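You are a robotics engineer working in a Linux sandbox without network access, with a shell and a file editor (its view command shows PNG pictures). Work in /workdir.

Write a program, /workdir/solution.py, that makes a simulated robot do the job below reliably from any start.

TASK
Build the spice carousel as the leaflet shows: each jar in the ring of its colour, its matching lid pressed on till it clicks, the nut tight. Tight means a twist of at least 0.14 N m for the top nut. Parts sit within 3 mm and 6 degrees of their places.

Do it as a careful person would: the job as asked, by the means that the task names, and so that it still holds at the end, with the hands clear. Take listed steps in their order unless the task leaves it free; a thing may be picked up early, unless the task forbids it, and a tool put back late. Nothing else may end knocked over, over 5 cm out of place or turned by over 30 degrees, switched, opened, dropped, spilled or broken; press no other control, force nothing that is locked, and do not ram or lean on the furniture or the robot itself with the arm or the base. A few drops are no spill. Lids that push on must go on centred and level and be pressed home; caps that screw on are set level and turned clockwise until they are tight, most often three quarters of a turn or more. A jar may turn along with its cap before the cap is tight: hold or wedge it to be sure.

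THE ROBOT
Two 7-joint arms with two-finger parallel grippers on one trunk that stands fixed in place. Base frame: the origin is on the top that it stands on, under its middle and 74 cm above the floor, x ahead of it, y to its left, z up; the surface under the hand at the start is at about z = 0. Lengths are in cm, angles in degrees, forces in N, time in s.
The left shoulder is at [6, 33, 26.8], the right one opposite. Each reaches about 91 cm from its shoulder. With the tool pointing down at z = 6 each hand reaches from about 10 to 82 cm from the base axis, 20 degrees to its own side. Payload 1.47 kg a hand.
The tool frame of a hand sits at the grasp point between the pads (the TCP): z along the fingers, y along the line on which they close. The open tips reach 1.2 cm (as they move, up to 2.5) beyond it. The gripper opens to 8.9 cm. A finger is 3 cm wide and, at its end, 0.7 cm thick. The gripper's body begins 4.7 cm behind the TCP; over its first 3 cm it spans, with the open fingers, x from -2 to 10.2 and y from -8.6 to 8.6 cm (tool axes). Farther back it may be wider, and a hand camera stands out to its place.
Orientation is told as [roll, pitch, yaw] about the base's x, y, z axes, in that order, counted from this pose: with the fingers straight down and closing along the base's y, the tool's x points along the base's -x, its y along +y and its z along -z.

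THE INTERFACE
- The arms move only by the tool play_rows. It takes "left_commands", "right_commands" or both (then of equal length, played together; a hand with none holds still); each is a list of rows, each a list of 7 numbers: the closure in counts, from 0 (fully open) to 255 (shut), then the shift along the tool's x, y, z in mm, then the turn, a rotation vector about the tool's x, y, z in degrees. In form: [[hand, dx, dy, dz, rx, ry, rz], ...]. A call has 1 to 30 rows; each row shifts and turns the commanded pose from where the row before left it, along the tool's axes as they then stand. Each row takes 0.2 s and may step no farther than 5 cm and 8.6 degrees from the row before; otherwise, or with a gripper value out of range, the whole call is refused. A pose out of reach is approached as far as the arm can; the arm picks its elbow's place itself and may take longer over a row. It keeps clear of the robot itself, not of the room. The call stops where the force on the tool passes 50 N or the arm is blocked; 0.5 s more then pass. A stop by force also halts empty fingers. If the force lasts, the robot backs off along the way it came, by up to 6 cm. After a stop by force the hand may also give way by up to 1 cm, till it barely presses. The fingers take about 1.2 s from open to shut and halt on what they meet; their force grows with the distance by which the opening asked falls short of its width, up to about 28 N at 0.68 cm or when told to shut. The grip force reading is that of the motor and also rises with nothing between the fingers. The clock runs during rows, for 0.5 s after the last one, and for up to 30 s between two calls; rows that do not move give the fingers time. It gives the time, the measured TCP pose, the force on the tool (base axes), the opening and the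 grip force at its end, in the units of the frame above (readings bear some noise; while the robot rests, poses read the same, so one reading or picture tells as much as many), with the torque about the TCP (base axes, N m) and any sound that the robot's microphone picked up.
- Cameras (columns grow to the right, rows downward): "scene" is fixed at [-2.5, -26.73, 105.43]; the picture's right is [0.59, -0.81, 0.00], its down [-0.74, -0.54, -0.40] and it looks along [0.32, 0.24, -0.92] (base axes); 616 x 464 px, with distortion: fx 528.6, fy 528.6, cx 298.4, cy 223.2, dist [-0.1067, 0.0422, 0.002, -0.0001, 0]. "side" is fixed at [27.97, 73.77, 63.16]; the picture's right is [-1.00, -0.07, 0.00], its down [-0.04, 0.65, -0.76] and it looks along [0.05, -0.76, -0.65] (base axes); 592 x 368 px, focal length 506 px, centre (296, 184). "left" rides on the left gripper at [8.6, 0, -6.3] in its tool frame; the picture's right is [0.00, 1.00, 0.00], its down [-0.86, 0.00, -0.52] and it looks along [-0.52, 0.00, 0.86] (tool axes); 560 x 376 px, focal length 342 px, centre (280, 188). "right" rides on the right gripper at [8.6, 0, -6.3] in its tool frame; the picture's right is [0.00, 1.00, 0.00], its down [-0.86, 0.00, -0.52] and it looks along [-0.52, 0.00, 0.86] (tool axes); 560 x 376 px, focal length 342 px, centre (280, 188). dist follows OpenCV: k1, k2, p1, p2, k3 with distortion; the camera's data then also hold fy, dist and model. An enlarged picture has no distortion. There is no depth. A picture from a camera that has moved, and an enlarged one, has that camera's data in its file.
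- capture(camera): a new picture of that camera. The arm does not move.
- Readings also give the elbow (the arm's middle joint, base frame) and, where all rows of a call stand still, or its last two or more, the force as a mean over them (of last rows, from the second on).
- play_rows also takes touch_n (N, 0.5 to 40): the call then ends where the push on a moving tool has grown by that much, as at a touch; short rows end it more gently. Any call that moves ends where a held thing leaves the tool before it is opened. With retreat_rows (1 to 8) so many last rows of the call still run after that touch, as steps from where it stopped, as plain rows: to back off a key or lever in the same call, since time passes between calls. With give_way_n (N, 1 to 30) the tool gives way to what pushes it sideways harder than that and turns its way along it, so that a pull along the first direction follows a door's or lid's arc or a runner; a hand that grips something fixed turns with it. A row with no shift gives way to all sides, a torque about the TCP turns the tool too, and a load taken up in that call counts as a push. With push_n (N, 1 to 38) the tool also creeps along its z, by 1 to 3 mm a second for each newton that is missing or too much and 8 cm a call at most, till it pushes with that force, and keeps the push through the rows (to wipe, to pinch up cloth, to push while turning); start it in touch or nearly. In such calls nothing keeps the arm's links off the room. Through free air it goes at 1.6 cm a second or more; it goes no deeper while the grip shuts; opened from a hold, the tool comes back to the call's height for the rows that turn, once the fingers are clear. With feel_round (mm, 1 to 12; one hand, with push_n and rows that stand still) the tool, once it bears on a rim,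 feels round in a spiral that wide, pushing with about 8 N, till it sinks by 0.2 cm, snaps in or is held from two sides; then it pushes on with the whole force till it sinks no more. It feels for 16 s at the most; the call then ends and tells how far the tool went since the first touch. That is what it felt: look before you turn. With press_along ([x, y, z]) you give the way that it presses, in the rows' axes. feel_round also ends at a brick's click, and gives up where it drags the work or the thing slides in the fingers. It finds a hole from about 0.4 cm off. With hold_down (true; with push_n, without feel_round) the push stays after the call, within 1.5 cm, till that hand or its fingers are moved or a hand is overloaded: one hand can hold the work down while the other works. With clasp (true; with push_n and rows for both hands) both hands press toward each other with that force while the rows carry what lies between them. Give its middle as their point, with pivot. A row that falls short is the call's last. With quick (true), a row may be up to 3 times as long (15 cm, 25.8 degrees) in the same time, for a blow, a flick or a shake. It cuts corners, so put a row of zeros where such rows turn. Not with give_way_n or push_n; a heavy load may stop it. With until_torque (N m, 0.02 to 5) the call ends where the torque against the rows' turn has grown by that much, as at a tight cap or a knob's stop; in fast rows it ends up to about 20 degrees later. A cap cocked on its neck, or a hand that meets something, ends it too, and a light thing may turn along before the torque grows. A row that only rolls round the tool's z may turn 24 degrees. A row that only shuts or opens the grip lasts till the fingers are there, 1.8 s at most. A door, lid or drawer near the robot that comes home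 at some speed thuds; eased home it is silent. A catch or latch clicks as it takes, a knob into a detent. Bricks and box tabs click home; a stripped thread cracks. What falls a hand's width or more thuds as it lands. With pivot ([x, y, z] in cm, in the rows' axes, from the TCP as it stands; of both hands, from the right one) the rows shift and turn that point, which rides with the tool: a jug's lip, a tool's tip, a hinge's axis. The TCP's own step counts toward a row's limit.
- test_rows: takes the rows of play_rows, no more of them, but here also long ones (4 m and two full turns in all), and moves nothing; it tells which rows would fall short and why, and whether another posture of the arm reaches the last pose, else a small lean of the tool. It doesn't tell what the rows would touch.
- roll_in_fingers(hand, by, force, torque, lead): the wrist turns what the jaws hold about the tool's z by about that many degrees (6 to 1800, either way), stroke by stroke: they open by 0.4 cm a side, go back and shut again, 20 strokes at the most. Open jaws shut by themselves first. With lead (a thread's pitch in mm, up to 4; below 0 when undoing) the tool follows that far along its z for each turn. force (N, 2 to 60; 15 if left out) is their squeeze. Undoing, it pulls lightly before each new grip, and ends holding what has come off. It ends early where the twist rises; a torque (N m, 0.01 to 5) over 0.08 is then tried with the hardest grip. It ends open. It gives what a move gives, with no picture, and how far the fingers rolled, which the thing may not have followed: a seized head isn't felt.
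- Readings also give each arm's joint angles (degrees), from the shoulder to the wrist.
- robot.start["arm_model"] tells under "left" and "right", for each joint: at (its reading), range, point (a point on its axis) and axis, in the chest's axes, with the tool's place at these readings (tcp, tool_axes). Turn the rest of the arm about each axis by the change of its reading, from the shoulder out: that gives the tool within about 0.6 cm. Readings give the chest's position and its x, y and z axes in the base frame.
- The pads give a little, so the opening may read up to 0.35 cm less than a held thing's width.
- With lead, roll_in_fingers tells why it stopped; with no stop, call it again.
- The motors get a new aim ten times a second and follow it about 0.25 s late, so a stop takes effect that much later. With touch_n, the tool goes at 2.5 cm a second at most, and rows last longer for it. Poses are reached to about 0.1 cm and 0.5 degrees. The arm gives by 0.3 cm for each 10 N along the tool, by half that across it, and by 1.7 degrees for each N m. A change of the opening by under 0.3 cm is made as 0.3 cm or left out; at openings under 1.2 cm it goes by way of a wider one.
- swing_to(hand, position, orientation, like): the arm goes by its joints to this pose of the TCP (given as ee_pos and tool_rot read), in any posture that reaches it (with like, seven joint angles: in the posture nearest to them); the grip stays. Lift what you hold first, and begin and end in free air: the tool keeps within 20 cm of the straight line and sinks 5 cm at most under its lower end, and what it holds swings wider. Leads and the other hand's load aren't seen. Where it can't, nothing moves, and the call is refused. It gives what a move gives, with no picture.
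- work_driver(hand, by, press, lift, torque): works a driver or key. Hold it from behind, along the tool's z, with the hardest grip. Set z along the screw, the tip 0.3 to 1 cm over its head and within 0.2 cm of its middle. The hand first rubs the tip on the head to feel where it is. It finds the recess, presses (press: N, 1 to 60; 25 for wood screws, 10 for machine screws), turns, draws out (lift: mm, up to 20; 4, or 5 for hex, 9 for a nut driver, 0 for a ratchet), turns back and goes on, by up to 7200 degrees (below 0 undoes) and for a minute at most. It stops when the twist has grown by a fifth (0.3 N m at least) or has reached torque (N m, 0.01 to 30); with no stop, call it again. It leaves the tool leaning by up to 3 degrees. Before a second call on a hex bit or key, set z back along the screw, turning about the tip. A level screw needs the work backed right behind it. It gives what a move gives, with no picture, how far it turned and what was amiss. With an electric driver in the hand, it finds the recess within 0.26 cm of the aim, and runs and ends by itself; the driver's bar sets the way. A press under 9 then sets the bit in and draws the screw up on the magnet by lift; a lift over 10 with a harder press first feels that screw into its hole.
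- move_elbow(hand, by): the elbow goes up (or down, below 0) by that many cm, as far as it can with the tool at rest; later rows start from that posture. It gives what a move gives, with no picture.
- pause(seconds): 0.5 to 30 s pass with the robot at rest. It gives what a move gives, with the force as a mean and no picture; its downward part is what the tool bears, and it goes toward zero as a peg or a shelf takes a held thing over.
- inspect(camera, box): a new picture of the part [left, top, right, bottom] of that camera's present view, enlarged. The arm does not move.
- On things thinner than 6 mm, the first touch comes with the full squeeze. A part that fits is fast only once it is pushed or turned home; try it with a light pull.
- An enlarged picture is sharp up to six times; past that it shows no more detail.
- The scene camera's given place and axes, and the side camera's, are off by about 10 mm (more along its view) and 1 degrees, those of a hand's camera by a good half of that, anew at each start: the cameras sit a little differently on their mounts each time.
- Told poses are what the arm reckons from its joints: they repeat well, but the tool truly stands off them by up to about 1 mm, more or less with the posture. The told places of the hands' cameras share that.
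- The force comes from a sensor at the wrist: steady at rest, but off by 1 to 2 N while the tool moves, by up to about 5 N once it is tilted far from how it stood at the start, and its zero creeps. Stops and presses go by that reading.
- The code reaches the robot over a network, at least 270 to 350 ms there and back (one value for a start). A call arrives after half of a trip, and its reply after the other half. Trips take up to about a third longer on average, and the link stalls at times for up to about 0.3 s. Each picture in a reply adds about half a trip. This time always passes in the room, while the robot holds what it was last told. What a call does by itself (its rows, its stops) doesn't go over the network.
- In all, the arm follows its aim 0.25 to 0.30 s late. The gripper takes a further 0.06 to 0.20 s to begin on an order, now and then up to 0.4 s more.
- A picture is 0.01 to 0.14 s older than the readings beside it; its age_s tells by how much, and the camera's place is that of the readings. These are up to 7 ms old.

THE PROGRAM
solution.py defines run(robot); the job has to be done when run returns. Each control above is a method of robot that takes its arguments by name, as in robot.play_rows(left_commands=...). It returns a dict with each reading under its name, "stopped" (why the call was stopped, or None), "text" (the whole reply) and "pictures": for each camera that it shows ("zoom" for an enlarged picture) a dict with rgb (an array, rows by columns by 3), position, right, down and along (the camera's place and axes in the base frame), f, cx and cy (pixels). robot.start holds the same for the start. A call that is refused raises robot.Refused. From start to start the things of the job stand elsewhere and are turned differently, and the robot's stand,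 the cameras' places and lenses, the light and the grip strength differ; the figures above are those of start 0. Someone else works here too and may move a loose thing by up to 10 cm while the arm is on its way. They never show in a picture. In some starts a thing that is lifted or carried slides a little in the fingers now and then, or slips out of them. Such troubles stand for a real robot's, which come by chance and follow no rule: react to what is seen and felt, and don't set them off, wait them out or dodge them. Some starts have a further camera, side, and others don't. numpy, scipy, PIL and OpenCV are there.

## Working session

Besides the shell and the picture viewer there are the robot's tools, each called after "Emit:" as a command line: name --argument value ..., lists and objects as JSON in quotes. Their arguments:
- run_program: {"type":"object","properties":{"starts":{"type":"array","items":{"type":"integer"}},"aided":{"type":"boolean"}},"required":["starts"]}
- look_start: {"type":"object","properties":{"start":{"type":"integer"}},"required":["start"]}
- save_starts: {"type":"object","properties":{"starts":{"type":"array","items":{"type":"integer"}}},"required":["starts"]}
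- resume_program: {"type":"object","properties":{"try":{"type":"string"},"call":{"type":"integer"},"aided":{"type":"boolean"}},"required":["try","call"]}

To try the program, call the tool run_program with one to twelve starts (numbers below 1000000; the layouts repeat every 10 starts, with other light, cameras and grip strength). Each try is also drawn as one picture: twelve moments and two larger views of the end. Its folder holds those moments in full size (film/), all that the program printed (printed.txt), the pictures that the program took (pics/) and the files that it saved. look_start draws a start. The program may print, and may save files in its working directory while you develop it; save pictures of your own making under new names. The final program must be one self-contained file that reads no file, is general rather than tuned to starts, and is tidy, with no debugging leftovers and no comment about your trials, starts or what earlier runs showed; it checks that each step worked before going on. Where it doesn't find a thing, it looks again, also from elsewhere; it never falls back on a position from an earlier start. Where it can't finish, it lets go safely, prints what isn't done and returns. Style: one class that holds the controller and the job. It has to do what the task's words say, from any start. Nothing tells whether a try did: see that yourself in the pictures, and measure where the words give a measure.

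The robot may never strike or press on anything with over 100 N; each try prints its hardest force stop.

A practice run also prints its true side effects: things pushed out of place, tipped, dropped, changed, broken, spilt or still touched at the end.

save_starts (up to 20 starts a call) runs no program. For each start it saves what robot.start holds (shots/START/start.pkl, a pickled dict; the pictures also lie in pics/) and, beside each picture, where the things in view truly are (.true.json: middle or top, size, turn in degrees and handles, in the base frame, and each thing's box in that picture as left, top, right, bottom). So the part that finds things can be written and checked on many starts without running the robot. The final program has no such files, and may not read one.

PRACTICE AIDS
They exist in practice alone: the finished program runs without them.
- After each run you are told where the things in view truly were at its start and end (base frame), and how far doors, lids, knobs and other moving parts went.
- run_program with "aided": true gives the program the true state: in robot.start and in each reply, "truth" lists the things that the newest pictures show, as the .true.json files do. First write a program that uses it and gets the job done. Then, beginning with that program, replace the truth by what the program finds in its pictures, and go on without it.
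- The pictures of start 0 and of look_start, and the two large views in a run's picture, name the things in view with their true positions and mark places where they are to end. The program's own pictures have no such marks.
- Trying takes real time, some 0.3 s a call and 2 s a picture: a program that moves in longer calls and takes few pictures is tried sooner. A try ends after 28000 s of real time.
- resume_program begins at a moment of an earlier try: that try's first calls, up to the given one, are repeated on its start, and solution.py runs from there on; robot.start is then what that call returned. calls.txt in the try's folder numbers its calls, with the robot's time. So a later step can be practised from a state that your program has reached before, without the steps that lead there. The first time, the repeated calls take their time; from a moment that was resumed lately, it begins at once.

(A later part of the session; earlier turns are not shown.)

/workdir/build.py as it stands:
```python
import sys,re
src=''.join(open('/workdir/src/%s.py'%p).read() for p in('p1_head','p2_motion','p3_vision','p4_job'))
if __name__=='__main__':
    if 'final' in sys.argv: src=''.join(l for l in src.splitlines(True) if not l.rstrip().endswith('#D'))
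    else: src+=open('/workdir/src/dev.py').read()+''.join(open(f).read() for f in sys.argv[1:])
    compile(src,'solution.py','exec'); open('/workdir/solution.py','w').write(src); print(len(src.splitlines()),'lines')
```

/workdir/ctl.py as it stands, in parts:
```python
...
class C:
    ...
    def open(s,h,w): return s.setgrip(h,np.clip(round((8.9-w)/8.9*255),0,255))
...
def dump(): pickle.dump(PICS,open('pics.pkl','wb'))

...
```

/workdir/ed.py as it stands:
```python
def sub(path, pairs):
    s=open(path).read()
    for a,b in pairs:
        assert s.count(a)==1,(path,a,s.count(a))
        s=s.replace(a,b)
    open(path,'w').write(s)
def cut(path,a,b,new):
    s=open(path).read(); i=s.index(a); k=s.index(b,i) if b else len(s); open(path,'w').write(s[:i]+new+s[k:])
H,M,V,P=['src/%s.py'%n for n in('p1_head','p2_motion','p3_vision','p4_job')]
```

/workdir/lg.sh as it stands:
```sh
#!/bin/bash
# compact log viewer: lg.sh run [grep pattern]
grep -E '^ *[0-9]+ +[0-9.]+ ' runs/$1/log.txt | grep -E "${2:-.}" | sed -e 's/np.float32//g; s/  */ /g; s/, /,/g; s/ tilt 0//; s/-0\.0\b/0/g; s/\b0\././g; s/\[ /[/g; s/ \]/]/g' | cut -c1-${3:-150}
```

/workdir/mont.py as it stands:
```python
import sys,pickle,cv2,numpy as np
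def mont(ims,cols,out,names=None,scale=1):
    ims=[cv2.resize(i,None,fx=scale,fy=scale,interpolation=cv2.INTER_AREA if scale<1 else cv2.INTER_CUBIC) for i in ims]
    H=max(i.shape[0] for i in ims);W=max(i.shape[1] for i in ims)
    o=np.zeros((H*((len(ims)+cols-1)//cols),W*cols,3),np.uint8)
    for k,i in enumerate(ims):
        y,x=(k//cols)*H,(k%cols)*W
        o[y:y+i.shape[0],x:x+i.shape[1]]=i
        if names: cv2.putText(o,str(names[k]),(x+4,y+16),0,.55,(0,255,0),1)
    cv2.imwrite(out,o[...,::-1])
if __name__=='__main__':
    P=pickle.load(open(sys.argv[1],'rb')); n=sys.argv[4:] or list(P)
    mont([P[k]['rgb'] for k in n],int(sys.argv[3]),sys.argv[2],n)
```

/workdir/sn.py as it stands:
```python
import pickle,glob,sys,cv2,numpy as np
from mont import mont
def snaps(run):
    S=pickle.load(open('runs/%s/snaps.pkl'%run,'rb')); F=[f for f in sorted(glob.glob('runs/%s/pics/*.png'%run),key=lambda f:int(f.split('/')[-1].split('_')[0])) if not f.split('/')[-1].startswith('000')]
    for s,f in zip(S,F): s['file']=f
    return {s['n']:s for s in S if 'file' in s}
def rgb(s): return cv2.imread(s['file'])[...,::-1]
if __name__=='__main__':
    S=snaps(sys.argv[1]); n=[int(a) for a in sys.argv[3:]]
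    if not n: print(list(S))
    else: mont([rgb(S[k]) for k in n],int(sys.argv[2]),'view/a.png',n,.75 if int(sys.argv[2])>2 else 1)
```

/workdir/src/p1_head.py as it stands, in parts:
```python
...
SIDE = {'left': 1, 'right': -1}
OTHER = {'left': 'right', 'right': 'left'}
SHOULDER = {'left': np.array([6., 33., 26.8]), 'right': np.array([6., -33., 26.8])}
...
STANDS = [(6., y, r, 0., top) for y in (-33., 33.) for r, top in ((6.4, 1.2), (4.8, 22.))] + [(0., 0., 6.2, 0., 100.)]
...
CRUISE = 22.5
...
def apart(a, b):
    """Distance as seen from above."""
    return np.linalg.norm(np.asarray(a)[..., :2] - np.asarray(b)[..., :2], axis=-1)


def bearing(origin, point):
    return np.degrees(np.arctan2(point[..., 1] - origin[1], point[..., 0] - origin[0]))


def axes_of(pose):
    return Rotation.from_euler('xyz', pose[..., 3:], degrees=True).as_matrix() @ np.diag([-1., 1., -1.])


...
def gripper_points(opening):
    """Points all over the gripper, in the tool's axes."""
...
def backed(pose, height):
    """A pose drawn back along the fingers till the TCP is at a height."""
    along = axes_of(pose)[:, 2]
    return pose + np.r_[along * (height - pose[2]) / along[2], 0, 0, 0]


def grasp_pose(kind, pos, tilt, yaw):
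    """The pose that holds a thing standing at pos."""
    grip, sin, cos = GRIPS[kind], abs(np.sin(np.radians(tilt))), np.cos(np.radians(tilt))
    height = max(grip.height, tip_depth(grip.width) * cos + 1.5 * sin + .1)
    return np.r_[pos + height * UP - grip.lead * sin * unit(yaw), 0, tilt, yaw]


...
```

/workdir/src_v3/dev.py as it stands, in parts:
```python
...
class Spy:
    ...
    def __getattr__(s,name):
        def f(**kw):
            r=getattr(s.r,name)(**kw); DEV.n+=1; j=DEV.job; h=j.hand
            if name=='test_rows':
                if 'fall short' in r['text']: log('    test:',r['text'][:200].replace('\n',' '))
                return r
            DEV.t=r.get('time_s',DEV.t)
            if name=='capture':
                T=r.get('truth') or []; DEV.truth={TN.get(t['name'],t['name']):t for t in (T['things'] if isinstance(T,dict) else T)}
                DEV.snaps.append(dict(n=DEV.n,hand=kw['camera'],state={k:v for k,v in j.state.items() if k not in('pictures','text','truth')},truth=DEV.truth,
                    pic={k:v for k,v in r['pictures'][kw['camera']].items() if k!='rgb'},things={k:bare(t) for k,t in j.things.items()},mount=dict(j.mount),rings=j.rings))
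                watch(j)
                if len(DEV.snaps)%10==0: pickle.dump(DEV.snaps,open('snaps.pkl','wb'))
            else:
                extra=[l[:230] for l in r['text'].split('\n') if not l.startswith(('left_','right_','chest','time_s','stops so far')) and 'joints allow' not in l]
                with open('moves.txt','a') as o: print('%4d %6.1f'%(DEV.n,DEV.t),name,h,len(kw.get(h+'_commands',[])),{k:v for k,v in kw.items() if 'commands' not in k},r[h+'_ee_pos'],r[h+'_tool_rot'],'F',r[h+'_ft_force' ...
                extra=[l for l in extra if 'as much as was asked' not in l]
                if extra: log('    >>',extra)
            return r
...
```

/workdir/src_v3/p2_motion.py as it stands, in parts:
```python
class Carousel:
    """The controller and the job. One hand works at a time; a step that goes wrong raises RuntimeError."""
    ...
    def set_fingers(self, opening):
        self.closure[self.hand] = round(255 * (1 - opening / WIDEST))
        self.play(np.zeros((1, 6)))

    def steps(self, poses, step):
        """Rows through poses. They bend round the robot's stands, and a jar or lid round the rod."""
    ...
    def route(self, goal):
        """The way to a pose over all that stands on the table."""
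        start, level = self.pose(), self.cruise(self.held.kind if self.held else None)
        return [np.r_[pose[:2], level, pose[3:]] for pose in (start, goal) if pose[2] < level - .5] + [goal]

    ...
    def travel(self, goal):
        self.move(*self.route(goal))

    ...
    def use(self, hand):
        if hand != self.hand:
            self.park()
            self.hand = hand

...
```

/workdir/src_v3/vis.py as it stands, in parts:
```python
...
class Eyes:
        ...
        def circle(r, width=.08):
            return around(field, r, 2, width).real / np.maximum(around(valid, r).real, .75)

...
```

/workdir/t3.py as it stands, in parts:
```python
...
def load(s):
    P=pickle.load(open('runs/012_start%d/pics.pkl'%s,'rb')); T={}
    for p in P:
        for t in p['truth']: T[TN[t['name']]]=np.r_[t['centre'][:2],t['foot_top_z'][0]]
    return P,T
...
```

```bash
cd /workdir; for r in 017_start27 018_start37; do ./lg.sh $r 'sleeve|foot' 120 | head -6; done; python3 - <<'EOF'
import json,glob,numpy as np
for s in (7,17,2,12):
    T={}
    for f in glob.glob(f'shots/{s}/pics/*.true.json'):
        d=json.load(open(f)); d=d['things'] if isinstance(d,dict) else d
        for t in d: T[t['name']]=t.get('centre') or t.get('middle')
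    print(s,{k:v for k,v in T.items() if k in('bamboo sleeve','carousel foot','top nut','thrust washer')})
EOF
./lg.sh 018_start32 'purple lid|WATCH' 140 | head -5;  ./lg.sh 017_start22 'purple lid|WATCH' 140 | head -5; ./lg.sh 018_start37 'WATCH' 140
```

```text
 30 51.4 foot [32.19 -10.24 .02] 8 err [-.01,.06,-.03]
 30 51.4 sleeve [14.65 -28.08 .09] 3 err [-.05,.02,.11]
 44 86.3 carousel foot m .93 [32.18 -10.35 -.] d [-.01 -.1 -.03] lean [.0,0] yaw 0 err [-.02,-.05,-.05] 
 46 88.6 carousel foot m .95 [32.21 -10.35 .02] d [.03 . .02] lean [.0,0] yaw .0 err [.01,-.05,-.03] 
 56 137.6 carousel foot m .16 [32.22 -10.33 .07] d [.02 .02 .06] lean [.0,0] yaw -.1 err [.62,.27,.02] 
 79 187.1 PICK sleeve right -33 -150 rise .0 cost 1.1 [14.65 -28.08 .09]
 30 53.2 WATCH foot [32.2,-10.3,8.4] -> [38.6,-11.8,8.4]
 30 53.2 foot [32.12 -10.36 -.02] 7 err [-6.48,1.44,-.07]
 30 53.2 sleeve [14.53 -28.11 -.03] 3 err [-.17,-.01,-.01]
 43 92.5 carousel foot m .18 [32.53 -10.04 -.] d [.41 .32 .02] lean [0,.0] yaw .0 err [-6.07,1.76,-.05] 
 46 96.6 carousel foot m 1.00 [38.56 -11.92 -.] d [6.44 -1.56 .02] lean [.0,0] yaw .0 err [-.04,-.12,-.05] 
 49 101.4 carousel foot m .94 [38.53 -11.87 .01] d [-.03 .05 .01] lean [0,.0] yaw .2 err [-.07,-.07,-.04] 
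7 {'carousel foot': [32.2, -10.3, 8.4], 'thrust washer': [25.2, -33.5, 0.9], 'bamboo sleeve': [14.7, -28.1, 4.2], 'top nut': [25.4, -45.5, 2.2]}
17 {'carousel foot': [32.2, -10.3, 8.4], 'thrust washer': [25.2, -33.5, 0.9], 'bamboo sleeve': [14.7, -28.1, 4.2], 'top nut': [25.4, -45.5, 2.2]}
2 {'carousel foot': [36.2, -11.8, 8.4], 'thrust washer': [18.3, -32.5, 0.9], 'bamboo sleeve': [17.0, -40.6, 4.6], 'top nut': [16.2, -48.0, 2.2]}
12 {'carousel foot': [36.2, -11.8, 8.4], 'thrust washer': [18.3, -32.5, 0.9], 'bamboo sleeve': [17.0, -40.6, 4.6]}
 30 52.1 purple lid [3.57 18.66 .06] 5 
 140 448.7 WATCH red jar [36.4,7.1,4.4] -> [42.3,6.1,4.4]
 432 969.8 PICK purple lid left -33 25 rise .0 cost 6.0 [3.57 18.66 .06]
 435 976.7 sight purple lid m .98 [3.57 18.72 .05] d [-. .06 -.01] lean [.0,0] yaw -9.7 [.96]
 437 978.9 sight purple lid m 1.00 [3.57 18.7 .05] d [. -.01 .] lean [0,0] yaw -9.7 [.96]
 30 52.4 purple lid [3.6 18.33 .22] 4 
 167 507.6 WATCH red jar [36.4,7.1,4.4] -> [41.5,6.8,4.4]
 641 1493.1 PICK purple lid left -20 121 rise .0 cost 5.6 [3.6 18.33 .22]
 644 1498.6 sight purple lid m 1.00 [3.57 18.19 .29] d [-.04 -.14 .06] lean [.0,0] yaw -.5 [.96]
 646 1500.9 sight purple lid m 1.00 [3.59 18.14 .38] d [.02 -.05 .1] lean [0,.0] yaw -.5 [.96]
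 30 53.2 WATCH foot [32.2,-10.3,8.4] -> [38.6,-11.8,8.4]
```

```bash
cd /workdir; cat > src/reach.py <<'EOF'

def run(robot):
    import json
    job=Carousel(robot); rng=np.random.default_rng(int(abs(robot.start['left_ee_pos'][0])*1000+abs(robot.start['right_ee_pos'][1])*77)); out=open('reach.txt','w'); t0=time.time()
    pickle.dump({k:v for k,v in robot.start.items() if k not in('pictures','truth')},open('start.pkl','wb'))
    for hand in SIDE:
        job.use(hand); job.set_fingers(5.6)
        job.travel(np.array([34.,SIDE[hand]*0.,24.,0,0,SIDE[hand]*75.])); t1=time.time()
        while time.time()-t1<500:
            p=np.array([rng.uniform(-2,22),rng.uniform(-55,55),0.])
            d=min(apart(p,s) for s in SHOULDER.values())
            if d<9 or apart(p,(0,0))<11 or min(d,apart(p,(0,0)))>19: continue
            if SIDE[hand]*p[1]<-10 and rng.random()<.5: continue
            kind=['lid','jar'][rng.integers(2)]; tilt=rng.choice([0,-20,-33,-33]+[-46,-46,-60]*(kind=='jar')); around=rng.uniform(20,295)
            yaw=bearing(SHOULDER[hand],p)+SIDE[hand]*around; g=grasp_pose(kind,p,tilt,yaw); w=g[:3]-25*axes_of(g)[:,2]
            if not 14<apart(w,SHOULDER[hand])<75 or apart(w,(0,0))<8 or apart(w,SHOULDER[OTHER[hand]])<10: continue
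            pts=g[:3]+gripper_points(5.6)@axes_of(g).T
            if any(((apart(pts,s)<s[2])&(pts[:,2]<s[4])).any() for s in STANDS): continue
            hover=backed(g,CRUISE) if tilt>-40 else np.r_[backed(g,min(CRUISE,g[2]+10))[:2],CRUISE,g[3:]]
            legs=[job.route(hover),[backed(g,min(CRUISE,g[2]+10)),g],[backed(g,min(CRUISE,g[2]+10)),hover]]
            ns=[len(job.steps(sum(legs[:k+1],[]),15.)) for k in range(3)]
            rows=[[job.closure[hand],*map(float,s)] for s in job.steps(sum(legs,[]),15.)]
            try: text=robot.test_rows(**{hand+'_commands':rows})['text']
            except robot.Refused as e: text='REFUSED '+str(e)
            print(json.dumps([hand,kind,p.round(2).tolist(),int(tilt),round(around,1),g.round(2).tolist(),ns,text[:400]]),file=out,flush=True)
EOF
python3 build.py src/reach.py; python3 - <<'EOF'
import pickle,numpy as np
s=pickle.load(open('shots/0/start.pkl','rb')); m=s['arm_model']['left']
print(m.keys() if isinstance(m,dict) else len(m))
for k,v in m.items(): print(k,v)
EOF
```

```text
1300 lines
dict_keys(['at', 'range', 'point', 'axis', 'slides', 'tcp', 'tool_axes'])
at [87.69, -31.08, -65.57, 123.42, -29.48, 72.83, -144.83]
range [[-175.0, 175.0], [-116.0, 118.0], [-175.0, 175.0], [-3.0, 181.0], [-175.0, 175.0], [-95.0, 178.0], [-175.0, 175.0]]
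point [[6.0, 33.0, 0.0], [6.0, 33.0, 0.0], [5.39, 48.11, 25.1], [10.24, 46.45, 26.22], [40.86, 29.64, 22.62], [40.86, 29.64, 22.62], [47.1, 25.26, 12.93]]
axis [[0.0, 0.0, -1.0], [0.9992, 0.0403, 0.0], [0.0208, -0.5158, -0.8564], [0.3818, 0.7958, -0.47], [-0.7828, 0.5488, 0.2935], [0.5742, 0.8187, 0.0005], [-0.0017, 0.0006, 1.0]]
slides [False, False, False, False, False, False, False]
tcp [47.12, 25.26, -2.05]
tool_axes [[-1.0, -0.0022, -0.0017], [-0.0022, 1.0, -0.0006], [0.0017, -0.0006, -1.0]]
```

Emit:
run_program --starts '[0,2,5,6,13,14,17,32,37,27]'

```text
start 0: the program ran to its end; ended at 436 s after 1193 calls; force stops 0; side effects: none; picture: runs/019_start0/film.png
truly, at the start (base frame, cm): carousel foot middle [39.9, -11.7, 8.4], turned -7.0 degrees; thrust washer middle [24.8, -33.3, 0.9], turned 152.0 degrees; spice turntable middle [41.4, -38.0, 2.4], turned -90.0 degrees; bamboo sleeve middle [16.9, -37.0, 4.2], turned 164.0 degrees; cayenne jar middle [42.0, 15.4, 4.4], turned 90.0 degrees; mace jar middle [33.8, 14.7, 4.4], turned -90.0 degrees; turmeric jar middle [49.5, 5.5, 4.4], turned -97.0 degrees; thyme jar middle [9.4, 23.6, 4.0], turned -93.0 degrees; poppy jar middle [34.8, 7.9, 4.4], turned 1.0 degrees; sumac jar middle [49.9, 11.7, 4.4], turned 83.0 degrees; nigella jar middle [13.3, 4.9, 4.0], turned -7.0 degrees; sesame jar middle [33.8, 0.4, 4.0], turned 113.0 degrees; top nut middle [25.4, -45.5, 2.2], turned -90.0 degrees; red jar lid middle [33.8, 22.3, 1.2], turned -90.0 degrees; orange jar lid middle [49.0, 29.9, 1.2], turned -90.0 degrees; yellow jar lid middle [41.4, 22.3, 1.2], turned -90.0 degrees
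truly, at the end (base frame, cm): carousel foot middle [39.9, -11.7, 8.4], turned -7.0 degrees; thrust washer middle [24.8, -33.3, 0.9], turned 152.0 degrees; spice turntable middle [41.4, -38.0, 2.4], turned -90.0 degrees; bamboo sleeve middle [16.9, -37.0, 4.2], turned 164.0 degrees; cayenne jar middle [42.0, 15.4, 4.4], turned 90.0 degrees; mace jar middle [33.8, 14.7, 4.4], turned -90.0 degrees; turmeric jar middle [49.5, 5.5, 4.4], turned -97.0 degrees; thyme jar middle [9.4, 23.6, 4.0], turned -93.0 degrees; poppy jar middle [34.8, 7.9, 4.4], turned 1.0 degrees; sumac jar middle [49.9, 11.7, 4.4], turned 83.0 degrees; nigella jar middle [13.3, 4.9, 4.0], turned -7.0 degrees; sesame jar middle [33.8, 0.4, 4.0], turned 113.0 degrees; top nut middle [25.4, -45.5, 2.2], turned -90.0 degrees; red jar lid middle [33.8, 22.3, 1.2], turned -90.0 degrees; orange jar lid middle [49.0, 29.9, 1.2], turned -90.0 degrees; yellow jar lid middle [41.4, 22.3, 1.2], turned -90.0 degrees

start 2: the program ran to its end; ended at 430 s after 1148 calls; force stops 0; side effects: none; picture: runs/019_start2/film.png
truly, at the start (base frame, cm): carousel foot middle [36.2, -11.8, 8.4], turned 98.0 degrees; thrust washer middle [18.3, -32.5, 0.9], turned -96.0 degrees; spice turntable middle [32.9, -42.3, 2.4], turned -96.0 degrees; bamboo sleeve middle [17.0, -40.6, 4.6], turned -96.0 degrees; cayenne jar middle [36.4, 7.1, 4.4], turned -90.0 degrees; mace jar middle [28.8, 14.7, 4.4], turned -90.0 degrees; turmeric jar middle [42.8, 0.3, 4.0], turned 64.0 degrees; thyme jar middle [12.8, 9.2, 4.0], turned 36.0 degrees; poppy jar middle [28.8, 7.1, 4.4], turned -90.0 degrees; sumac jar middle [44.0, 14.7, 4.4], turned -90.0 degrees; nigella jar middle [21.4, 10.6,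 4.4], turned -19.0 degrees; sesame jar middle [37.1, 13.6, 4.4], turned 125.0 degrees; top nut middle [16.2, -48.0, 2.2], turned -96.0 degrees; red jar lid middle [28.8, 22.3, 1.2], turned -90.0 degrees; orange jar lid middle [44.0, 29.9, 1.2], turned -90.0 degrees; yellow jar lid middle [35.3, 22.9, 1.2], turned -157.0 degrees
truly, at the end (base frame, cm): carousel foot middle [36.2, -11.8, 8.4], turned 98.0 degrees; thrust washer middle [18.3, -32.5, 0.9], turned -96.0 degrees; spice turntable middle [32.9, -42.3, 2.4], turned -96.0 degrees; bamboo sleeve middle [17.0, -40.6, 4.6], turned -96.0 degrees; cayenne jar middle [36.4, 7.1, 4.4], turned -90.0 degrees; mace jar middle [28.8, 14.7, 4.4], turned -90.0 degrees; turmeric jar middle [42.8, 0.3, 4.0], turned 64.0 degrees; thyme jar middle [12.8, 9.2, 4.0], turned 36.0 degrees; poppy jar middle [28.8, 7.1, 4.4], turned -90.0 degrees; sumac jar middle [44.0, 14.7, 4.4], turned -90.0 degrees; nigella jar middle [21.4, 10.6, 4.4], turned -19.0 degrees; sesame jar middle [37.1, 13.6, 4.4], turned 125.0 degrees; top nut middle [16.2, -48.0, 2.2], turned -96.0 degrees; red jar lid middle [28.8, 22.3, 1.2], turned -90.0 degrees; orange jar lid middle [44.0, 29.9, 1.2], turned -90.0 degrees; yellow jar lid middle [35.3, 22.9, 1.2], turned -157.0 degrees

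start 5: the program ran to its end; ended at 435 s after 1269 calls; force stops 0; side effects: none; picture: runs/019_start5/film.png
truly, at the start (base frame, cm): carousel foot middle [37.8, -8.6, 8.4], turned 170.0 degrees; thrust washer middle [22.5, -32.9, 0.9], turned -92.0 degrees; spice turntable middle [37.8, -41.8, 2.4], turned -92.0 degrees; bamboo sleeve middle [21.7, -39.6, 4.6], turned -81.0 degrees; cayenne jar middle [41.4, 7.1, 4.4], turned -90.0 degrees; mace jar middle [33.0, 15.8, 4.4], turned -155.0 degrees; turmeric jar middle [49.1, 5.5, 4.4], turned -87.0 degrees; thyme jar middle [25.9, 6.4, 4.4], turned 1.0 degrees; poppy jar middle [32.2, 7.6, 4.4], turned 178.0 degrees; sumac jar middle [48.8, 12.0, 4.4], turned -26.0 degrees; nigella jar middle [17.7, 17.7, 4.0], turned -95.0 degrees; sesame jar middle [41.4, 14.7, 4.4], turned -90.0 degrees; top nut middle [21.5, -48.6, 2.2], turned -92.0 degrees; red jar lid middle [33.8, 22.3, 1.2], turned -90.0 degrees; orange jar lid middle [49.0, 29.9, 1.2], turned -90.0 degrees; yellow jar lid middle [42.4, 22.2, 1.2], turned 125.0 degrees
truly, at the end (base frame, cm): carousel foot middle [37.8, -8.6, 8.4], turned 170.0 degrees; thrust washer middle [22.5, -32.9, 0.9], turned -92.0 degrees; spice turntable middle [37.8, -41.8, 2.4], turned -92.0 degrees; bamboo sleeve middle [21.7, -39.6, 4.6], turned -81.0 degrees; cayenne jar middle [41.4, 7.1, 4.4], turned -90.0 degrees; mace jar middle [33.0, 15.8, 4.4], turned -155.0 degrees; turmeric jar middle [49.1, 5.5, 4.4], turned -87.0 degrees; thyme jar middle [25.9, 6.4, 4.4], turned 1.0 degrees; poppy jar middle [32.2, 7.6, 4.4], turned 178.0 degrees; sumac jar middle [48.8, 12.0, 4.4], turned -26.0 degrees; nigella jar middle [17.7, 17.7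, 4.0], turned -95.0 degrees; sesame jar middle [41.4, 14.7, 4.4], turned -90.0 degrees; top nut middle [21.5, -48.6, 2.2], turned -92.0 degrees; red jar lid middle [33.8, 22.3, 1.2], turned -90.0 degrees; orange jar lid middle [49.0, 29.9, 1.2], turned -90.0 degrees; yellow jar lid middle [42.4, 22.2, 1.2], turned 125.0 degrees

start 6: the program ran to its end; ended at 454 s after 1187 calls; force stops 0; side effects: none; picture: runs/019_start6/film.png
truly, at the start (base frame, cm): carousel foot middle [41.8, -14.2, 8.4], turned -176.0 degrees; thrust washer middle [16.2, -26.6, 0.5], turned -52.0 degrees; spice turntable middle [41.4, -38.0, 2.4], turned -90.0 degrees; bamboo sleeve middle [15.1, -40.3, 4.2], turned -13.0 degrees; cayenne jar middle [43.0, 0.5, 4.0], turned 72.0 degrees; mace jar middle [28.3, 0.5, 4.0], turned 49.0 degrees; turmeric jar middle [49.0, 7.1, 4.4], turned -90.0 degrees; thyme jar middle [30.0, 21.4, 4.4], turned 83.0 degrees; poppy jar middle [32.8, 14.5, 4.4], turned 51.0 degrees; sumac jar middle [49.0, 14.7, 4.4], turned -90.0 degrees; nigella jar middle [15.7, 8.1, 4.0], turned -29.0 degrees; sesame jar middle [40.0, 9.1, 4.4], turned 101.0 degrees; top nut middle [25.4, -45.5, 2.2], turned -90.0 degrees; red jar lid middle [37.0, 23.1, 1.2], turned 1.0 degrees; orange jar lid middle [49.0, 29.9, 1.2], turned -90.0 degrees; yellow jar lid middle [42.2, 15.7, 1.2], turned -86.0 degrees
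truly, at the end (base frame, cm): carousel foot middle [41.8, -14.2, 8.4], turned -176.0 degrees; thrust washer middle [16.2, -26.6, 0.5], turned -52.0 degrees; spice turntable middle [41.4, -38.0, 2.4], turned -90.0 degrees; bamboo sleeve middle [15.1, -40.3, 4.2], turned -13.0 degrees; cayenne jar middle [43.0, 0.5, 4.0], turned 72.0 degrees; mace jar middle [28.3, 0.5, 4.0], turned 49.0 degrees; turmeric jar middle [49.0, 7.1, 4.4], turned -90.0 degrees; thyme jar middle [30.0, 21.4, 4.4], turned 83.0 degrees; poppy jar middle [32.8, 14.5, 4.4], turned 51.0 degrees; sumac jar middle [49.0, 14.7, 4.4], turned -90.0 degrees; nigella jar middle [15.7, 8.1, 4.0], turned -29.0 degrees; sesame jar middle [40.0, 9.1, 4.4], turned 101.0 degrees; red jar lid middle [37.0, 23.1, 1.2], turned 1.0 degrees; orange jar lid middle [49.0, 29.9, 1.2], turned -90.0 degrees; yellow jar lid middle [42.2, 15.7, 1.2], turned -86.0 degrees; green jar lid middle [26.2, 29.9, 1.2], turned -90.0 degrees

start 13: the program ran to its end; ended at 430 s after 1101 calls; force stops 0; side effects: none; picture: runs/019_start13/film.png
truly, at the start (base frame, cm): carousel foot middle [39.1, -1.8, 8.4], turned -59.0 degrees; thrust washer middle [23.4, -30.8, 0.9], turned -164.0 degrees; spice turntable middle [40.0, -32.8, 2.4], turned -92.0 degrees; bamboo sleeve middle [13.8, -21.0, 4.2], turned -137.0 degrees; cayenne jar middle [41.4, 17.1, 4.4], turned -90.0 degrees; mace jar middle [33.8, 24.7, 4.4], turned -90.0 degrees; turmeric jar middle [50.1, 17.8, 4.4], turned 171.0 degrees; thyme jar middle [25.9, 19.6, 4.4], turned 120.0 degrees; poppy jar middle [33.8, 17.1, 4.4], turned -90.0 degrees; sumac jar middle [49.0, 24.7, 4.4], turned -90.0 degrees; nigella jar middle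 [16.0, 17.9, 4.0], turned 111.0 degrees; sesame jar middle [42.8, 25.2, 4.4], turned -75.0 degrees; top nut middle [23.7, -39.6, 2.2], turned -92.0 degrees; red jar lid middle [33.8, 32.3, 1.2], turned -90.0 degrees; orange jar lid middle [49.0, 39.9, 1.2], turned -90.0 degrees; yellow jar lid middle [41.4, 32.3, 1.2], turned -90.0 degrees
truly, at the end (base frame, cm): carousel foot middle [39.1, -1.8, 8.4], turned -59.0 degrees; thrust washer middle [23.4, -30.8, 0.9], turned -164.0 degrees; spice turntable middle [40.0, -32.8, 2.4], turned -92.0 degrees; bamboo sleeve middle [13.8, -21.0, 4.2], turned -137.0 degrees; cayenne jar middle [41.4, 17.1, 4.4], turned -90.0 degrees; mace jar middle [33.8, 24.7, 4.4], turned -90.0 degrees; turmeric jar middle [50.1, 17.8, 4.4], turned 171.0 degrees; thyme jar middle [25.9, 19.6, 4.4], turned 120.0 degrees; poppy jar middle [33.8, 17.1, 4.4], turned -90.0 degrees; sumac jar middle [49.0, 24.7, 4.4], turned -90.0 degrees; nigella jar middle [16.0, 17.9, 4.0], turned 111.0 degrees; sesame jar middle [42.8, 25.2, 4.4], turned -75.0 degrees; top nut middle [23.7, -39.6, 2.2], turned -92.0 degrees; red jar lid middle [33.8, 32.3, 1.2], turned -90.0 degrees; orange jar lid middle [49.0, 39.9, 1.2], turned -90.0 degrees; yellow jar lid middle [41.4, 32.3, 1.2], turned -90.0 degrees

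start 14: the program ran to its end; ended at 455 s after 1194 calls; force stops 0; side effects: none; picture: runs/019_start14/film.png
truly, at the start (base frame, cm): carousel foot middle [41.4, -14.3, 8.4], turned 84.0 degrees; thrust washer middle [23.2, -33.9, 0.9], turned -67.0 degrees; spice turntable middle [40.0, -37.5, 2.4], turned -88.0 degrees; bamboo sleeve middle [16.0, -34.3, 4.2], turned 135.0 degrees; cayenne jar middle [41.4, 7.1, 4.4], turned -90.0 degrees; mace jar middle [31.7, 0.6, 4.0], turned 3.0 degrees; turmeric jar middle [49.0, 7.1, 4.4], turned -90.0 degrees; thyme jar middle [10.8, 4.8, 4.0], turned 125.0 degrees; poppy jar middle [35.4, 11.0, 4.4], turned -173.0 degrees; sumac jar middle [49.0, 14.7, 4.4], turned -90.0 degrees; nigella jar middle [11.0, 12.6, 4.0], turned 39.0 degrees; sesame jar middle [41.4, 14.7, 4.4], turned -90.0 degrees; top nut middle [24.2, -45.5, 2.2], turned -88.0 degrees; red jar lid middle [33.8, 22.3, 1.2], turned -90.0 degrees; orange jar lid middle [49.0, 29.9, 1.2], turned -90.0 degrees; yellow jar lid middle [41.4, 22.3, 1.2], turned -90.0 degrees
truly, at the end (base frame, cm): carousel foot middle [41.4, -14.3, 8.4], turned 84.0 degrees; thrust washer middle [23.2, -33.9, 0.9], turned -67.0 degrees; spice turntable middle [40.0, -37.5, 2.4], turned -88.0 degrees; bamboo sleeve middle [16.0, -34.3, 4.2], turned 135.0 degrees; cayenne jar middle [41.4, 7.1, 4.4], turned -90.0 degrees; mace jar middle [31.7, 0.6, 4.0], turned 3.0 degrees; turmeric jar middle [49.0, 7.1, 4.4], turned -90.0 degrees; thyme jar middle [10.8, 4.8, 4.0], turned 125.0 degrees; poppy jar middle [35.4, 11.0, 4.4], turned -173.0 degrees; sumac jar middle [49.0, 14.7, 4.4], turned -90.0 degrees; nigella jar middle [11.0,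 12.6, 4.0], turned 39.0 degrees; sesame jar middle [41.4, 14.7, 4.4], turned -90.0 degrees; top nut middle [24.2, -45.5, 2.2], turned -88.0 degrees; red jar lid middle [33.8, 22.3, 1.2], turned -90.0 degrees; orange jar lid middle [49.0, 29.9, 1.2], turned -90.0 degrees; yellow jar lid middle [41.4, 22.3, 1.2], turned -90.0 degrees

start 17: the program ran to its end; ended at 443 s after 1204 calls; force stops 0; side effects: none; picture: runs/019_start17/film.png
truly, at the start (base frame, cm): carousel foot middle [32.2, -10.3, 8.4], turned 124.0 degrees; thrust washer middle [25.2, -33.5, 0.9], turned 77.0 degrees; spice turntable middle [41.4, -38.0, 2.4], turned -90.0 degrees; bamboo sleeve middle [14.7, -28.1, 4.2], turned 140.0 degrees; cayenne jar middle [41.4, 7.1, 4.4], turned -90.0 degrees; mace jar middle [33.8, 14.7, 4.4], turned -90.0 degrees; turmeric jar middle [49.0, 7.1, 4.4], turned -90.0 degrees; thyme jar middle [25.9, 22.3, 4.4], turned 47.0 degrees; poppy jar middle [34.5, 5.6, 4.4], turned -152.0 degrees; sumac jar middle [49.0, 14.7, 4.4], turned -90.0 degrees; nigella jar middle [12.1, 5.3, 4.0], turned 57.0 degrees; sesame jar middle [41.4, 14.7, 4.4], turned -90.0 degrees; top nut middle [25.4, -45.5, 2.2], turned -90.0 degrees; red jar lid middle [33.8, 22.3, 1.2], turned -90.0 degrees; orange jar lid middle [49.0, 29.9, 1.2], turned -90.0 degrees; yellow jar lid middle [41.4, 22.3, 1.2], turned -90.0 degrees
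truly, at the end (base frame, cm): carousel foot middle [32.2, -10.3, 8.4], turned 124.0 degrees; thrust washer middle [25.2, -33.5, 0.9], turned 77.0 degrees; spice turntable middle [41.4, -38.0, 2.4], turned -90.0 degrees; bamboo sleeve middle [14.7, -28.1, 4.2], turned 140.0 degrees; cayenne jar middle [41.4, 7.1, 4.4], turned -90.0 degrees; mace jar middle [33.8, 14.7, 4.4], turned -90.0 degrees; turmeric jar middle [49.0, 7.1, 4.4], turned -90.0 degrees; thyme jar middle [25.9, 22.3, 4.4], turned 47.0 degrees; poppy jar middle [34.5, 5.6, 4.4], turned -152.0 degrees; sumac jar middle [49.0, 14.7, 4.4], turned -90.0 degrees; nigella jar middle [12.1, 5.3, 4.0], turned 57.0 degrees; sesame jar middle [41.4, 14.7, 4.4], turned -90.0 degrees; top nut middle [25.4, -45.5, 2.2], turned -90.0 degrees; red jar lid middle [33.8, 22.3, 1.2], turned -90.0 degrees; orange jar lid middle [49.0, 29.9, 1.2], turned -90.0 degrees; yellow jar lid middle [41.4, 22.3, 1.2], turned -90.0 degrees

start 32: the program ran to its end; ended at 427 s after 1146 calls; force stops 0; side effects: none; picture: runs/019_start32/film.png
truly, at the start (base frame, cm): carousel foot middle [36.2, -11.8, 8.4], turned 98.0 degrees; thrust washer middle [18.3, -32.5, 0.9], turned -96.0 degrees; spice turntable middle [32.9, -42.3, 2.4], turned -96.0 degrees; bamboo sleeve middle [17.0, -40.6, 4.6], turned -96.0 degrees; cayenne jar middle [36.4, 7.1, 4.4], turned -90.0 degrees; mace jar middle [28.8, 14.7, 4.4], turned -90.0 degrees; turmeric jar middle [42.8, 0.3, 4.0], turned 64.0 degrees; thyme jar middle [12.8, 9.2, 4.0], turned 36.0 degrees; poppy jar middle [28.8, 7.1, 4.4], turned -90.0 degrees; sumac jar middle [44.0, 14.7, 4.4], turned -90.0 degrees; nigella jar middle [21.4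, 10.6, 4.4], turned -19.0 degrees; sesame jar middle [37.1, 13.6, 4.4], turned 125.0 degrees; top nut middle [16.2, -48.0, 2.2], turned -96.0 degrees; red jar lid middle [28.8, 22.3, 1.2], turned -90.0 degrees; orange jar lid middle [44.0, 29.9, 1.2], turned -90.0 degrees; yellow jar lid middle [35.3, 22.9, 1.2], turned -157.0 degrees
truly, at the end (base frame, cm): carousel foot middle [36.2, -11.8, 8.4], turned 98.0 degrees; thrust washer middle [18.3, -32.5, 0.9], turned -96.0 degrees; spice turntable middle [32.9, -42.3, 2.4], turned -96.0 degrees; bamboo sleeve middle [17.0, -40.6, 4.6], turned -96.0 degrees; cayenne jar middle [36.4, 7.1, 4.4], turned -90.0 degrees; mace jar middle [28.8, 14.7, 4.4], turned -90.0 degrees; turmeric jar middle [42.8, 0.3, 4.0], turned 64.0 degrees; thyme jar middle [12.8, 9.2, 4.0], turned 36.0 degrees; poppy jar middle [28.8, 7.1, 4.4], turned -90.0 degrees; sumac jar middle [44.0, 14.7, 4.4], turned -90.0 degrees; nigella jar middle [21.4, 10.6, 4.4], turned -19.0 degrees; sesame jar middle [37.1, 13.6, 4.4], turned 125.0 degrees; top nut middle [16.2, -48.0, 2.2], turned -96.0 degrees; red jar lid middle [28.8, 22.3, 1.2], turned -90.0 degrees; orange jar lid middle [44.0, 29.9, 1.2], turned -90.0 degrees; yellow jar lid middle [35.3, 22.9, 1.2], turned -157.0 degrees

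start 37: the program ran to its end; ended at 429 s after 1167 calls; force stops 0; side effects: none; picture: runs/019_start37/film.png
truly, at the start (base frame, cm): carousel foot middle [32.2, -10.3, 8.4], turned 124.0 degrees; thrust washer middle [25.2, -33.5, 0.9], turned 77.0 degrees; spice turntable middle [41.4, -38.0, 2.4], turned -90.0 degrees; bamboo sleeve middle [14.7, -28.1, 4.2], turned 140.0 degrees; cayenne jar middle [41.4, 7.1, 4.4], turned -90.0 degrees; mace jar middle [33.8, 14.7, 4.4], turned -90.0 degrees; turmeric jar middle [49.0, 7.1, 4.4], turned -90.0 degrees; thyme jar middle [25.9, 22.3, 4.4], turned 47.0 degrees; poppy jar middle [34.5, 5.6, 4.4], turned -152.0 degrees; sumac jar middle [49.0, 14.7, 4.4], turned -90.0 degrees; nigella jar middle [12.1, 5.3, 4.0], turned 57.0 degrees; sesame jar middle [41.4, 14.7, 4.4], turned -90.0 degrees; top nut middle [25.4, -45.5, 2.2], turned -90.0 degrees; red jar lid middle [33.8, 22.3, 1.2], turned -90.0 degrees; orange jar lid middle [49.0, 29.9, 1.2], turned -90.0 degrees; yellow jar lid middle [41.4, 22.3, 1.2], turned -90.0 degrees
truly, at the end (base frame, cm): carousel foot middle [32.2, -10.3, 8.4], turned 124.0 degrees; thrust washer middle [25.2, -33.5, 0.9], turned 77.0 degrees; spice turntable middle [41.4, -38.0, 2.4], turned -90.0 degrees; bamboo sleeve middle [14.7, -28.1, 4.2], turned 140.0 degrees; cayenne jar middle [41.4, 7.1, 4.4], turned -90.0 degrees; mace jar middle [33.8, 14.7, 4.4], turned -90.0 degrees; turmeric jar middle [49.0, 7.1, 4.4], turned -90.0 degrees; thyme jar middle [25.9, 22.3, 4.4], turned 47.0 degrees; poppy jar middle [34.5, 5.6, 4.4], turned -152.0 degrees; sumac jar middle [49.0, 14.7, 4.4], turned -90.0 degrees; nigella jar middle [12.1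, 5.3, 4.0], turned 57.0 degrees; sesame jar middle [41.4, 14.7, 4.4], turned -90.0 degrees; top nut middle [25.4, -45.5, 2.2], turned -90.0 degrees; red jar lid middle [33.8, 22.3, 1.2], turned -90.0 degrees; orange jar lid middle [49.0, 29.9, 1.2], turned -90.0 degrees; yellow jar lid middle [41.4, 22.3, 1.2], turned -90.0 degrees

start 27: the program ran to its end; ended at 446 s after 1231 calls; force stops 0; side effects: none; picture: runs/019_start27/film.png
truly, at the start (base frame, cm): carousel foot middle [32.2, -10.3, 8.4], turned 124.0 degrees; thrust washer middle [25.2, -33.5, 0.9], turned 77.0 degrees; spice turntable middle [41.4, -38.0, 2.4], turned -90.0 degrees; bamboo sleeve middle [14.7, -28.1, 4.2], turned 140.0 degrees; cayenne jar middle [41.4, 7.1, 4.4], turned -90.0 degrees; mace jar middle [33.8, 14.7, 4.4], turned -90.0 degrees; turmeric jar middle [49.0, 7.1, 4.4], turned -90.0 degrees; thyme jar middle [25.9, 22.3, 4.4], turned 47.0 degrees; poppy jar middle [34.5, 5.6, 4.4], turned -152.0 degrees; sumac jar middle [49.0, 14.7, 4.4], turned -90.0 degrees; nigella jar middle [12.1, 5.3, 4.0], turned 57.0 degrees; sesame jar middle [41.4, 14.7, 4.4], turned -90.0 degrees; top nut middle [25.4, -45.5, 2.2], turned -90.0 degrees; red jar lid middle [33.8, 22.3, 1.2], turned -90.0 degrees; orange jar lid middle [49.0, 29.9, 1.2], turned -90.0 degrees; yellow jar lid middle [41.4, 22.3, 1.2], turned -90.0 degrees
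truly, at the end (base frame, cm): carousel foot middle [32.2, -10.3, 8.4], turned 124.0 degrees; thrust washer middle [25.2, -33.5, 0.9], turned 77.0 degrees; spice turntable middle [41.4, -38.0, 2.4], turned -90.0 degrees; bamboo sleeve middle [14.7, -28.1, 4.2], turned 140.0 degrees; cayenne jar middle [41.4, 7.1, 4.4], turned -90.0 degrees; mace jar middle [33.8, 14.7, 4.4], turned -90.0 degrees; turmeric jar middle [49.0, 7.1, 4.4], turned -90.0 degrees; thyme jar middle [25.9, 22.3, 4.4], turned 47.0 degrees; poppy jar middle [34.5, 5.6, 4.4], turned -152.0 degrees; sumac jar middle [49.0, 14.7, 4.4], turned -90.0 degrees; nigella jar middle [12.1, 5.3, 4.0], turned 57.0 degrees; sesame jar middle [41.4, 14.7, 4.4], turned -90.0 degrees; top nut middle [25.4, -45.5, 2.2], turned -90.0 degrees; red jar lid middle [33.8, 22.3, 1.2], turned -90.0 degrees; orange jar lid middle [49.0, 29.9, 1.2], turned -90.0 degrees; yellow jar lid middle [41.4, 22.3, 1.2], turned -90.0 degrees
```

```bash
cd /workdir; python3 build.py; cat > t21.py <<'EOF'
from off import *
import json,glob,re,collections
D=[]
for f in sorted(glob.glob('runs/019_start*/reach.txt')):
    for l in open(f):
        hand,kind,p,tilt,around,g,ns,text=json.loads(l); ok='fall short' not in text and 'REFUSED' not in text
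        m=re.search(r'row ([\d,]+) \(row (\d+): ([^;]*);',text); rows=[int(x) for x in m.group(1).split(',')] if m else []
        leg=''.join(sorted({str(np.searchsorted(ns,r)) for r in rows}))
        D.append(Record(start=f.split('/')[1][9:],hand=hand,kind=kind,p=np.array(p),tilt=tilt,around=around,g=np.array(g),ok=ok,why=m.group(3) if m else '' if ok else text[:80],leg=leg,text=text))
if __name__=='__main__':
    print(len(D),collections.Counter(d.why for d in D).most_common(12)); print(collections.Counter(d.leg for d in D))
    print({s:round(np.mean([d.ok for d in D if d.start==s]),2) for s in {d.start for d in D}})
    import matplotlib; matplotlib.use('Agg'); import matplotlib.pyplot as plt
    fig,ax=plt.subplots(2,4,figsize=(18,10)); ax=ax.ravel()
    for a,(kind,tilt) in zip(ax,[('lid',0),('lid',-20),('lid',-33),('jar',0),('jar',-20),('jar',-33),('jar',-46),('jar',-60)]):
        S=[d for d in D if d.kind==kind and d.tilt==tilt]
        W=np.array([(d.g[:3]-25*axes_of(d.g)[:,2])*[1,SIDE[d.hand],1] for d in S])
        a.scatter(W[:,1],W[:,0],c=['g' if d.ok else 'r' if '1' in d.leg else 'b' for d in S],s=7); a.set_title(f'{kind} {tilt}'); a.set_aspect('equal'); a.plot([33,0,-33],[6,0,6],'k*'); a.grid()
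    plt.tight_layout(); plt.savefig('view/reach.png',dpi=80)
EOF
python3 t21.py
```

```text
1275 lines
11778 [('', 7567), ("the arm would meet the robot's body", 857), ('joint 2, 4 at its end (1 is at the shoulder)', 361), ('right hand would fall short: row 3, 4, 5, 6, 7 (row 3: the arm would meet the ot', 133), ('left hand would fall short: row 3, 4, 5, 6, 7 (row 3: the arm would meet the oth', 131), ('right hand would fall short: row 3, 4, 5, 6, 7, 8 (row 3: the arm would meet the', 69), ('left hand would fall short: row 3, 4, 5, 6, 7, 8 (row 3: the arm would meet the ', 67), ('right hand would fall short: row 2, 3, 4, 5, 6, 7 (row 2: the arm would meet the', 59), ('left hand would fall short: row 4, 5, 6, 7, 8 (row 4: the arm would meet the oth', 58), ('left hand would fall short: row 2, 3, 4, 5, 6, 7, 8 (row 2: the arm would meet t', 58), ('right hand would fall short: row 3, 4, 5, 6, 7 (row 3: the arm would meet the ro', 58), ('left hand would fall short: row 2, 3, 4, 5, 6, 7 (row 2: the arm would meet the ', 52)]
Counter({'': 10505, '1': 1257, '0': 10, '2': 6})
{'5': np.float64(0.66), '13': np.float64(0.61), '37': np.float64(0.61), '0': np.float64(0.67), '6': np.float64(0.65), '2': np.float64(0.63), '17': np.float64(0.66), '14': np.float64(0.65), '27': np.float64(0.64), '32': np.float64(0.64)}Traceback (most recent call last):
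  File "/workdir/t21.py", line 13, in <module>
    import matplotlib; matplotlib.use('Agg'); import matplotlib.pyplot as plt
    ^^^^^^^^^^^^^^^^^
ModuleNotFoundError: No module named 'matplotlib'
```

```bash
cd /workdir; python3 - <<'EOF'
from ed import *
sub('t21.py',[("""r'row ([\\d,]+) \\(row""","""r'row ([\\d, ]+) \\(row""")])
cut('t21.py',"    import matplotlib",None,"""    tiles=[]
    for kind,tilt in [('lid',0),('lid',-20),('lid',-33),('jar',0),('jar',-20),('jar',-33),('jar',-46),('jar',-60)]:
        S=[d for d in D if d.kind==kind and d.tilt==tilt]; im=np.full((330,620,3),255,np.uint8)
        px=lambda w:(int(280+w[1]*4.5),int(230-w[0]*4.5))
        for k in range(-60,80,10): cv2.line(im,px((k,-70)),px((k,80)),(225,225,225)); cv2.line(im,px((-70,k)),px((80,k)),(225,225,225))
        for d in S: cv2.circle(im,px((d.g[:3]-25*axes_of(d.g)[:,2])*[1,SIDE[d.hand],1]),2,(0,170,0) if d.ok else (0,0,255) if 'body' in d.why else (255,0,0) if 'other' in d.why else (0,160,255),-1)
        for s in ((6,33),(0,0),(6,-33)): cv2.circle(im,px(s),6,(0,0,0),-1)
        cv2.putText(im,f'{kind} {tilt}',(5,20),0,.6,(0,0,0)); tiles.append(im)
    cv2.imwrite('view/reach.png',np.vstack([np.hstack(tiles[k:k+2]) for k in (0,2,4,6)]))
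""")
EOF
python3 t21.py
```

```text
11778 [('', 7567), ("the arm would meet the robot's body", 2029), ('the arm would meet the other arm', 1128), ('joint 2, 4 at its end (1 is at the shoulder)', 559), ('the arm is stretched', 385), ('joint 4 at its end (1 is at the shoulder)', 45), ('joint 1, 4 at its end (1 is at the shoulder)', 39), ('joint 2, 7 at its end (1 is at the shoulder)', 20), ('joint 1, 2, 4 at its end (1 is at the shoulder)', 4), ('REFUSED the rows must be a list of 1 to 30 entries', 2)]
Counter({'': 7569, '012': 1820, '1': 1257, '12': 920, '01': 86, '02': 64, '0': 56, '2': 6})
{'2': np.float64(0.63), '27': np.float64(0.64), '32': np.float64(0.64), '17': np.float64(0.66), '13': np.float64(0.61), '14': np.float64(0.65), '37': np.float64(0.61), '5': np.float64(0.66), '0': np.float64(0.67), '6': np.float64(0.65)}
```

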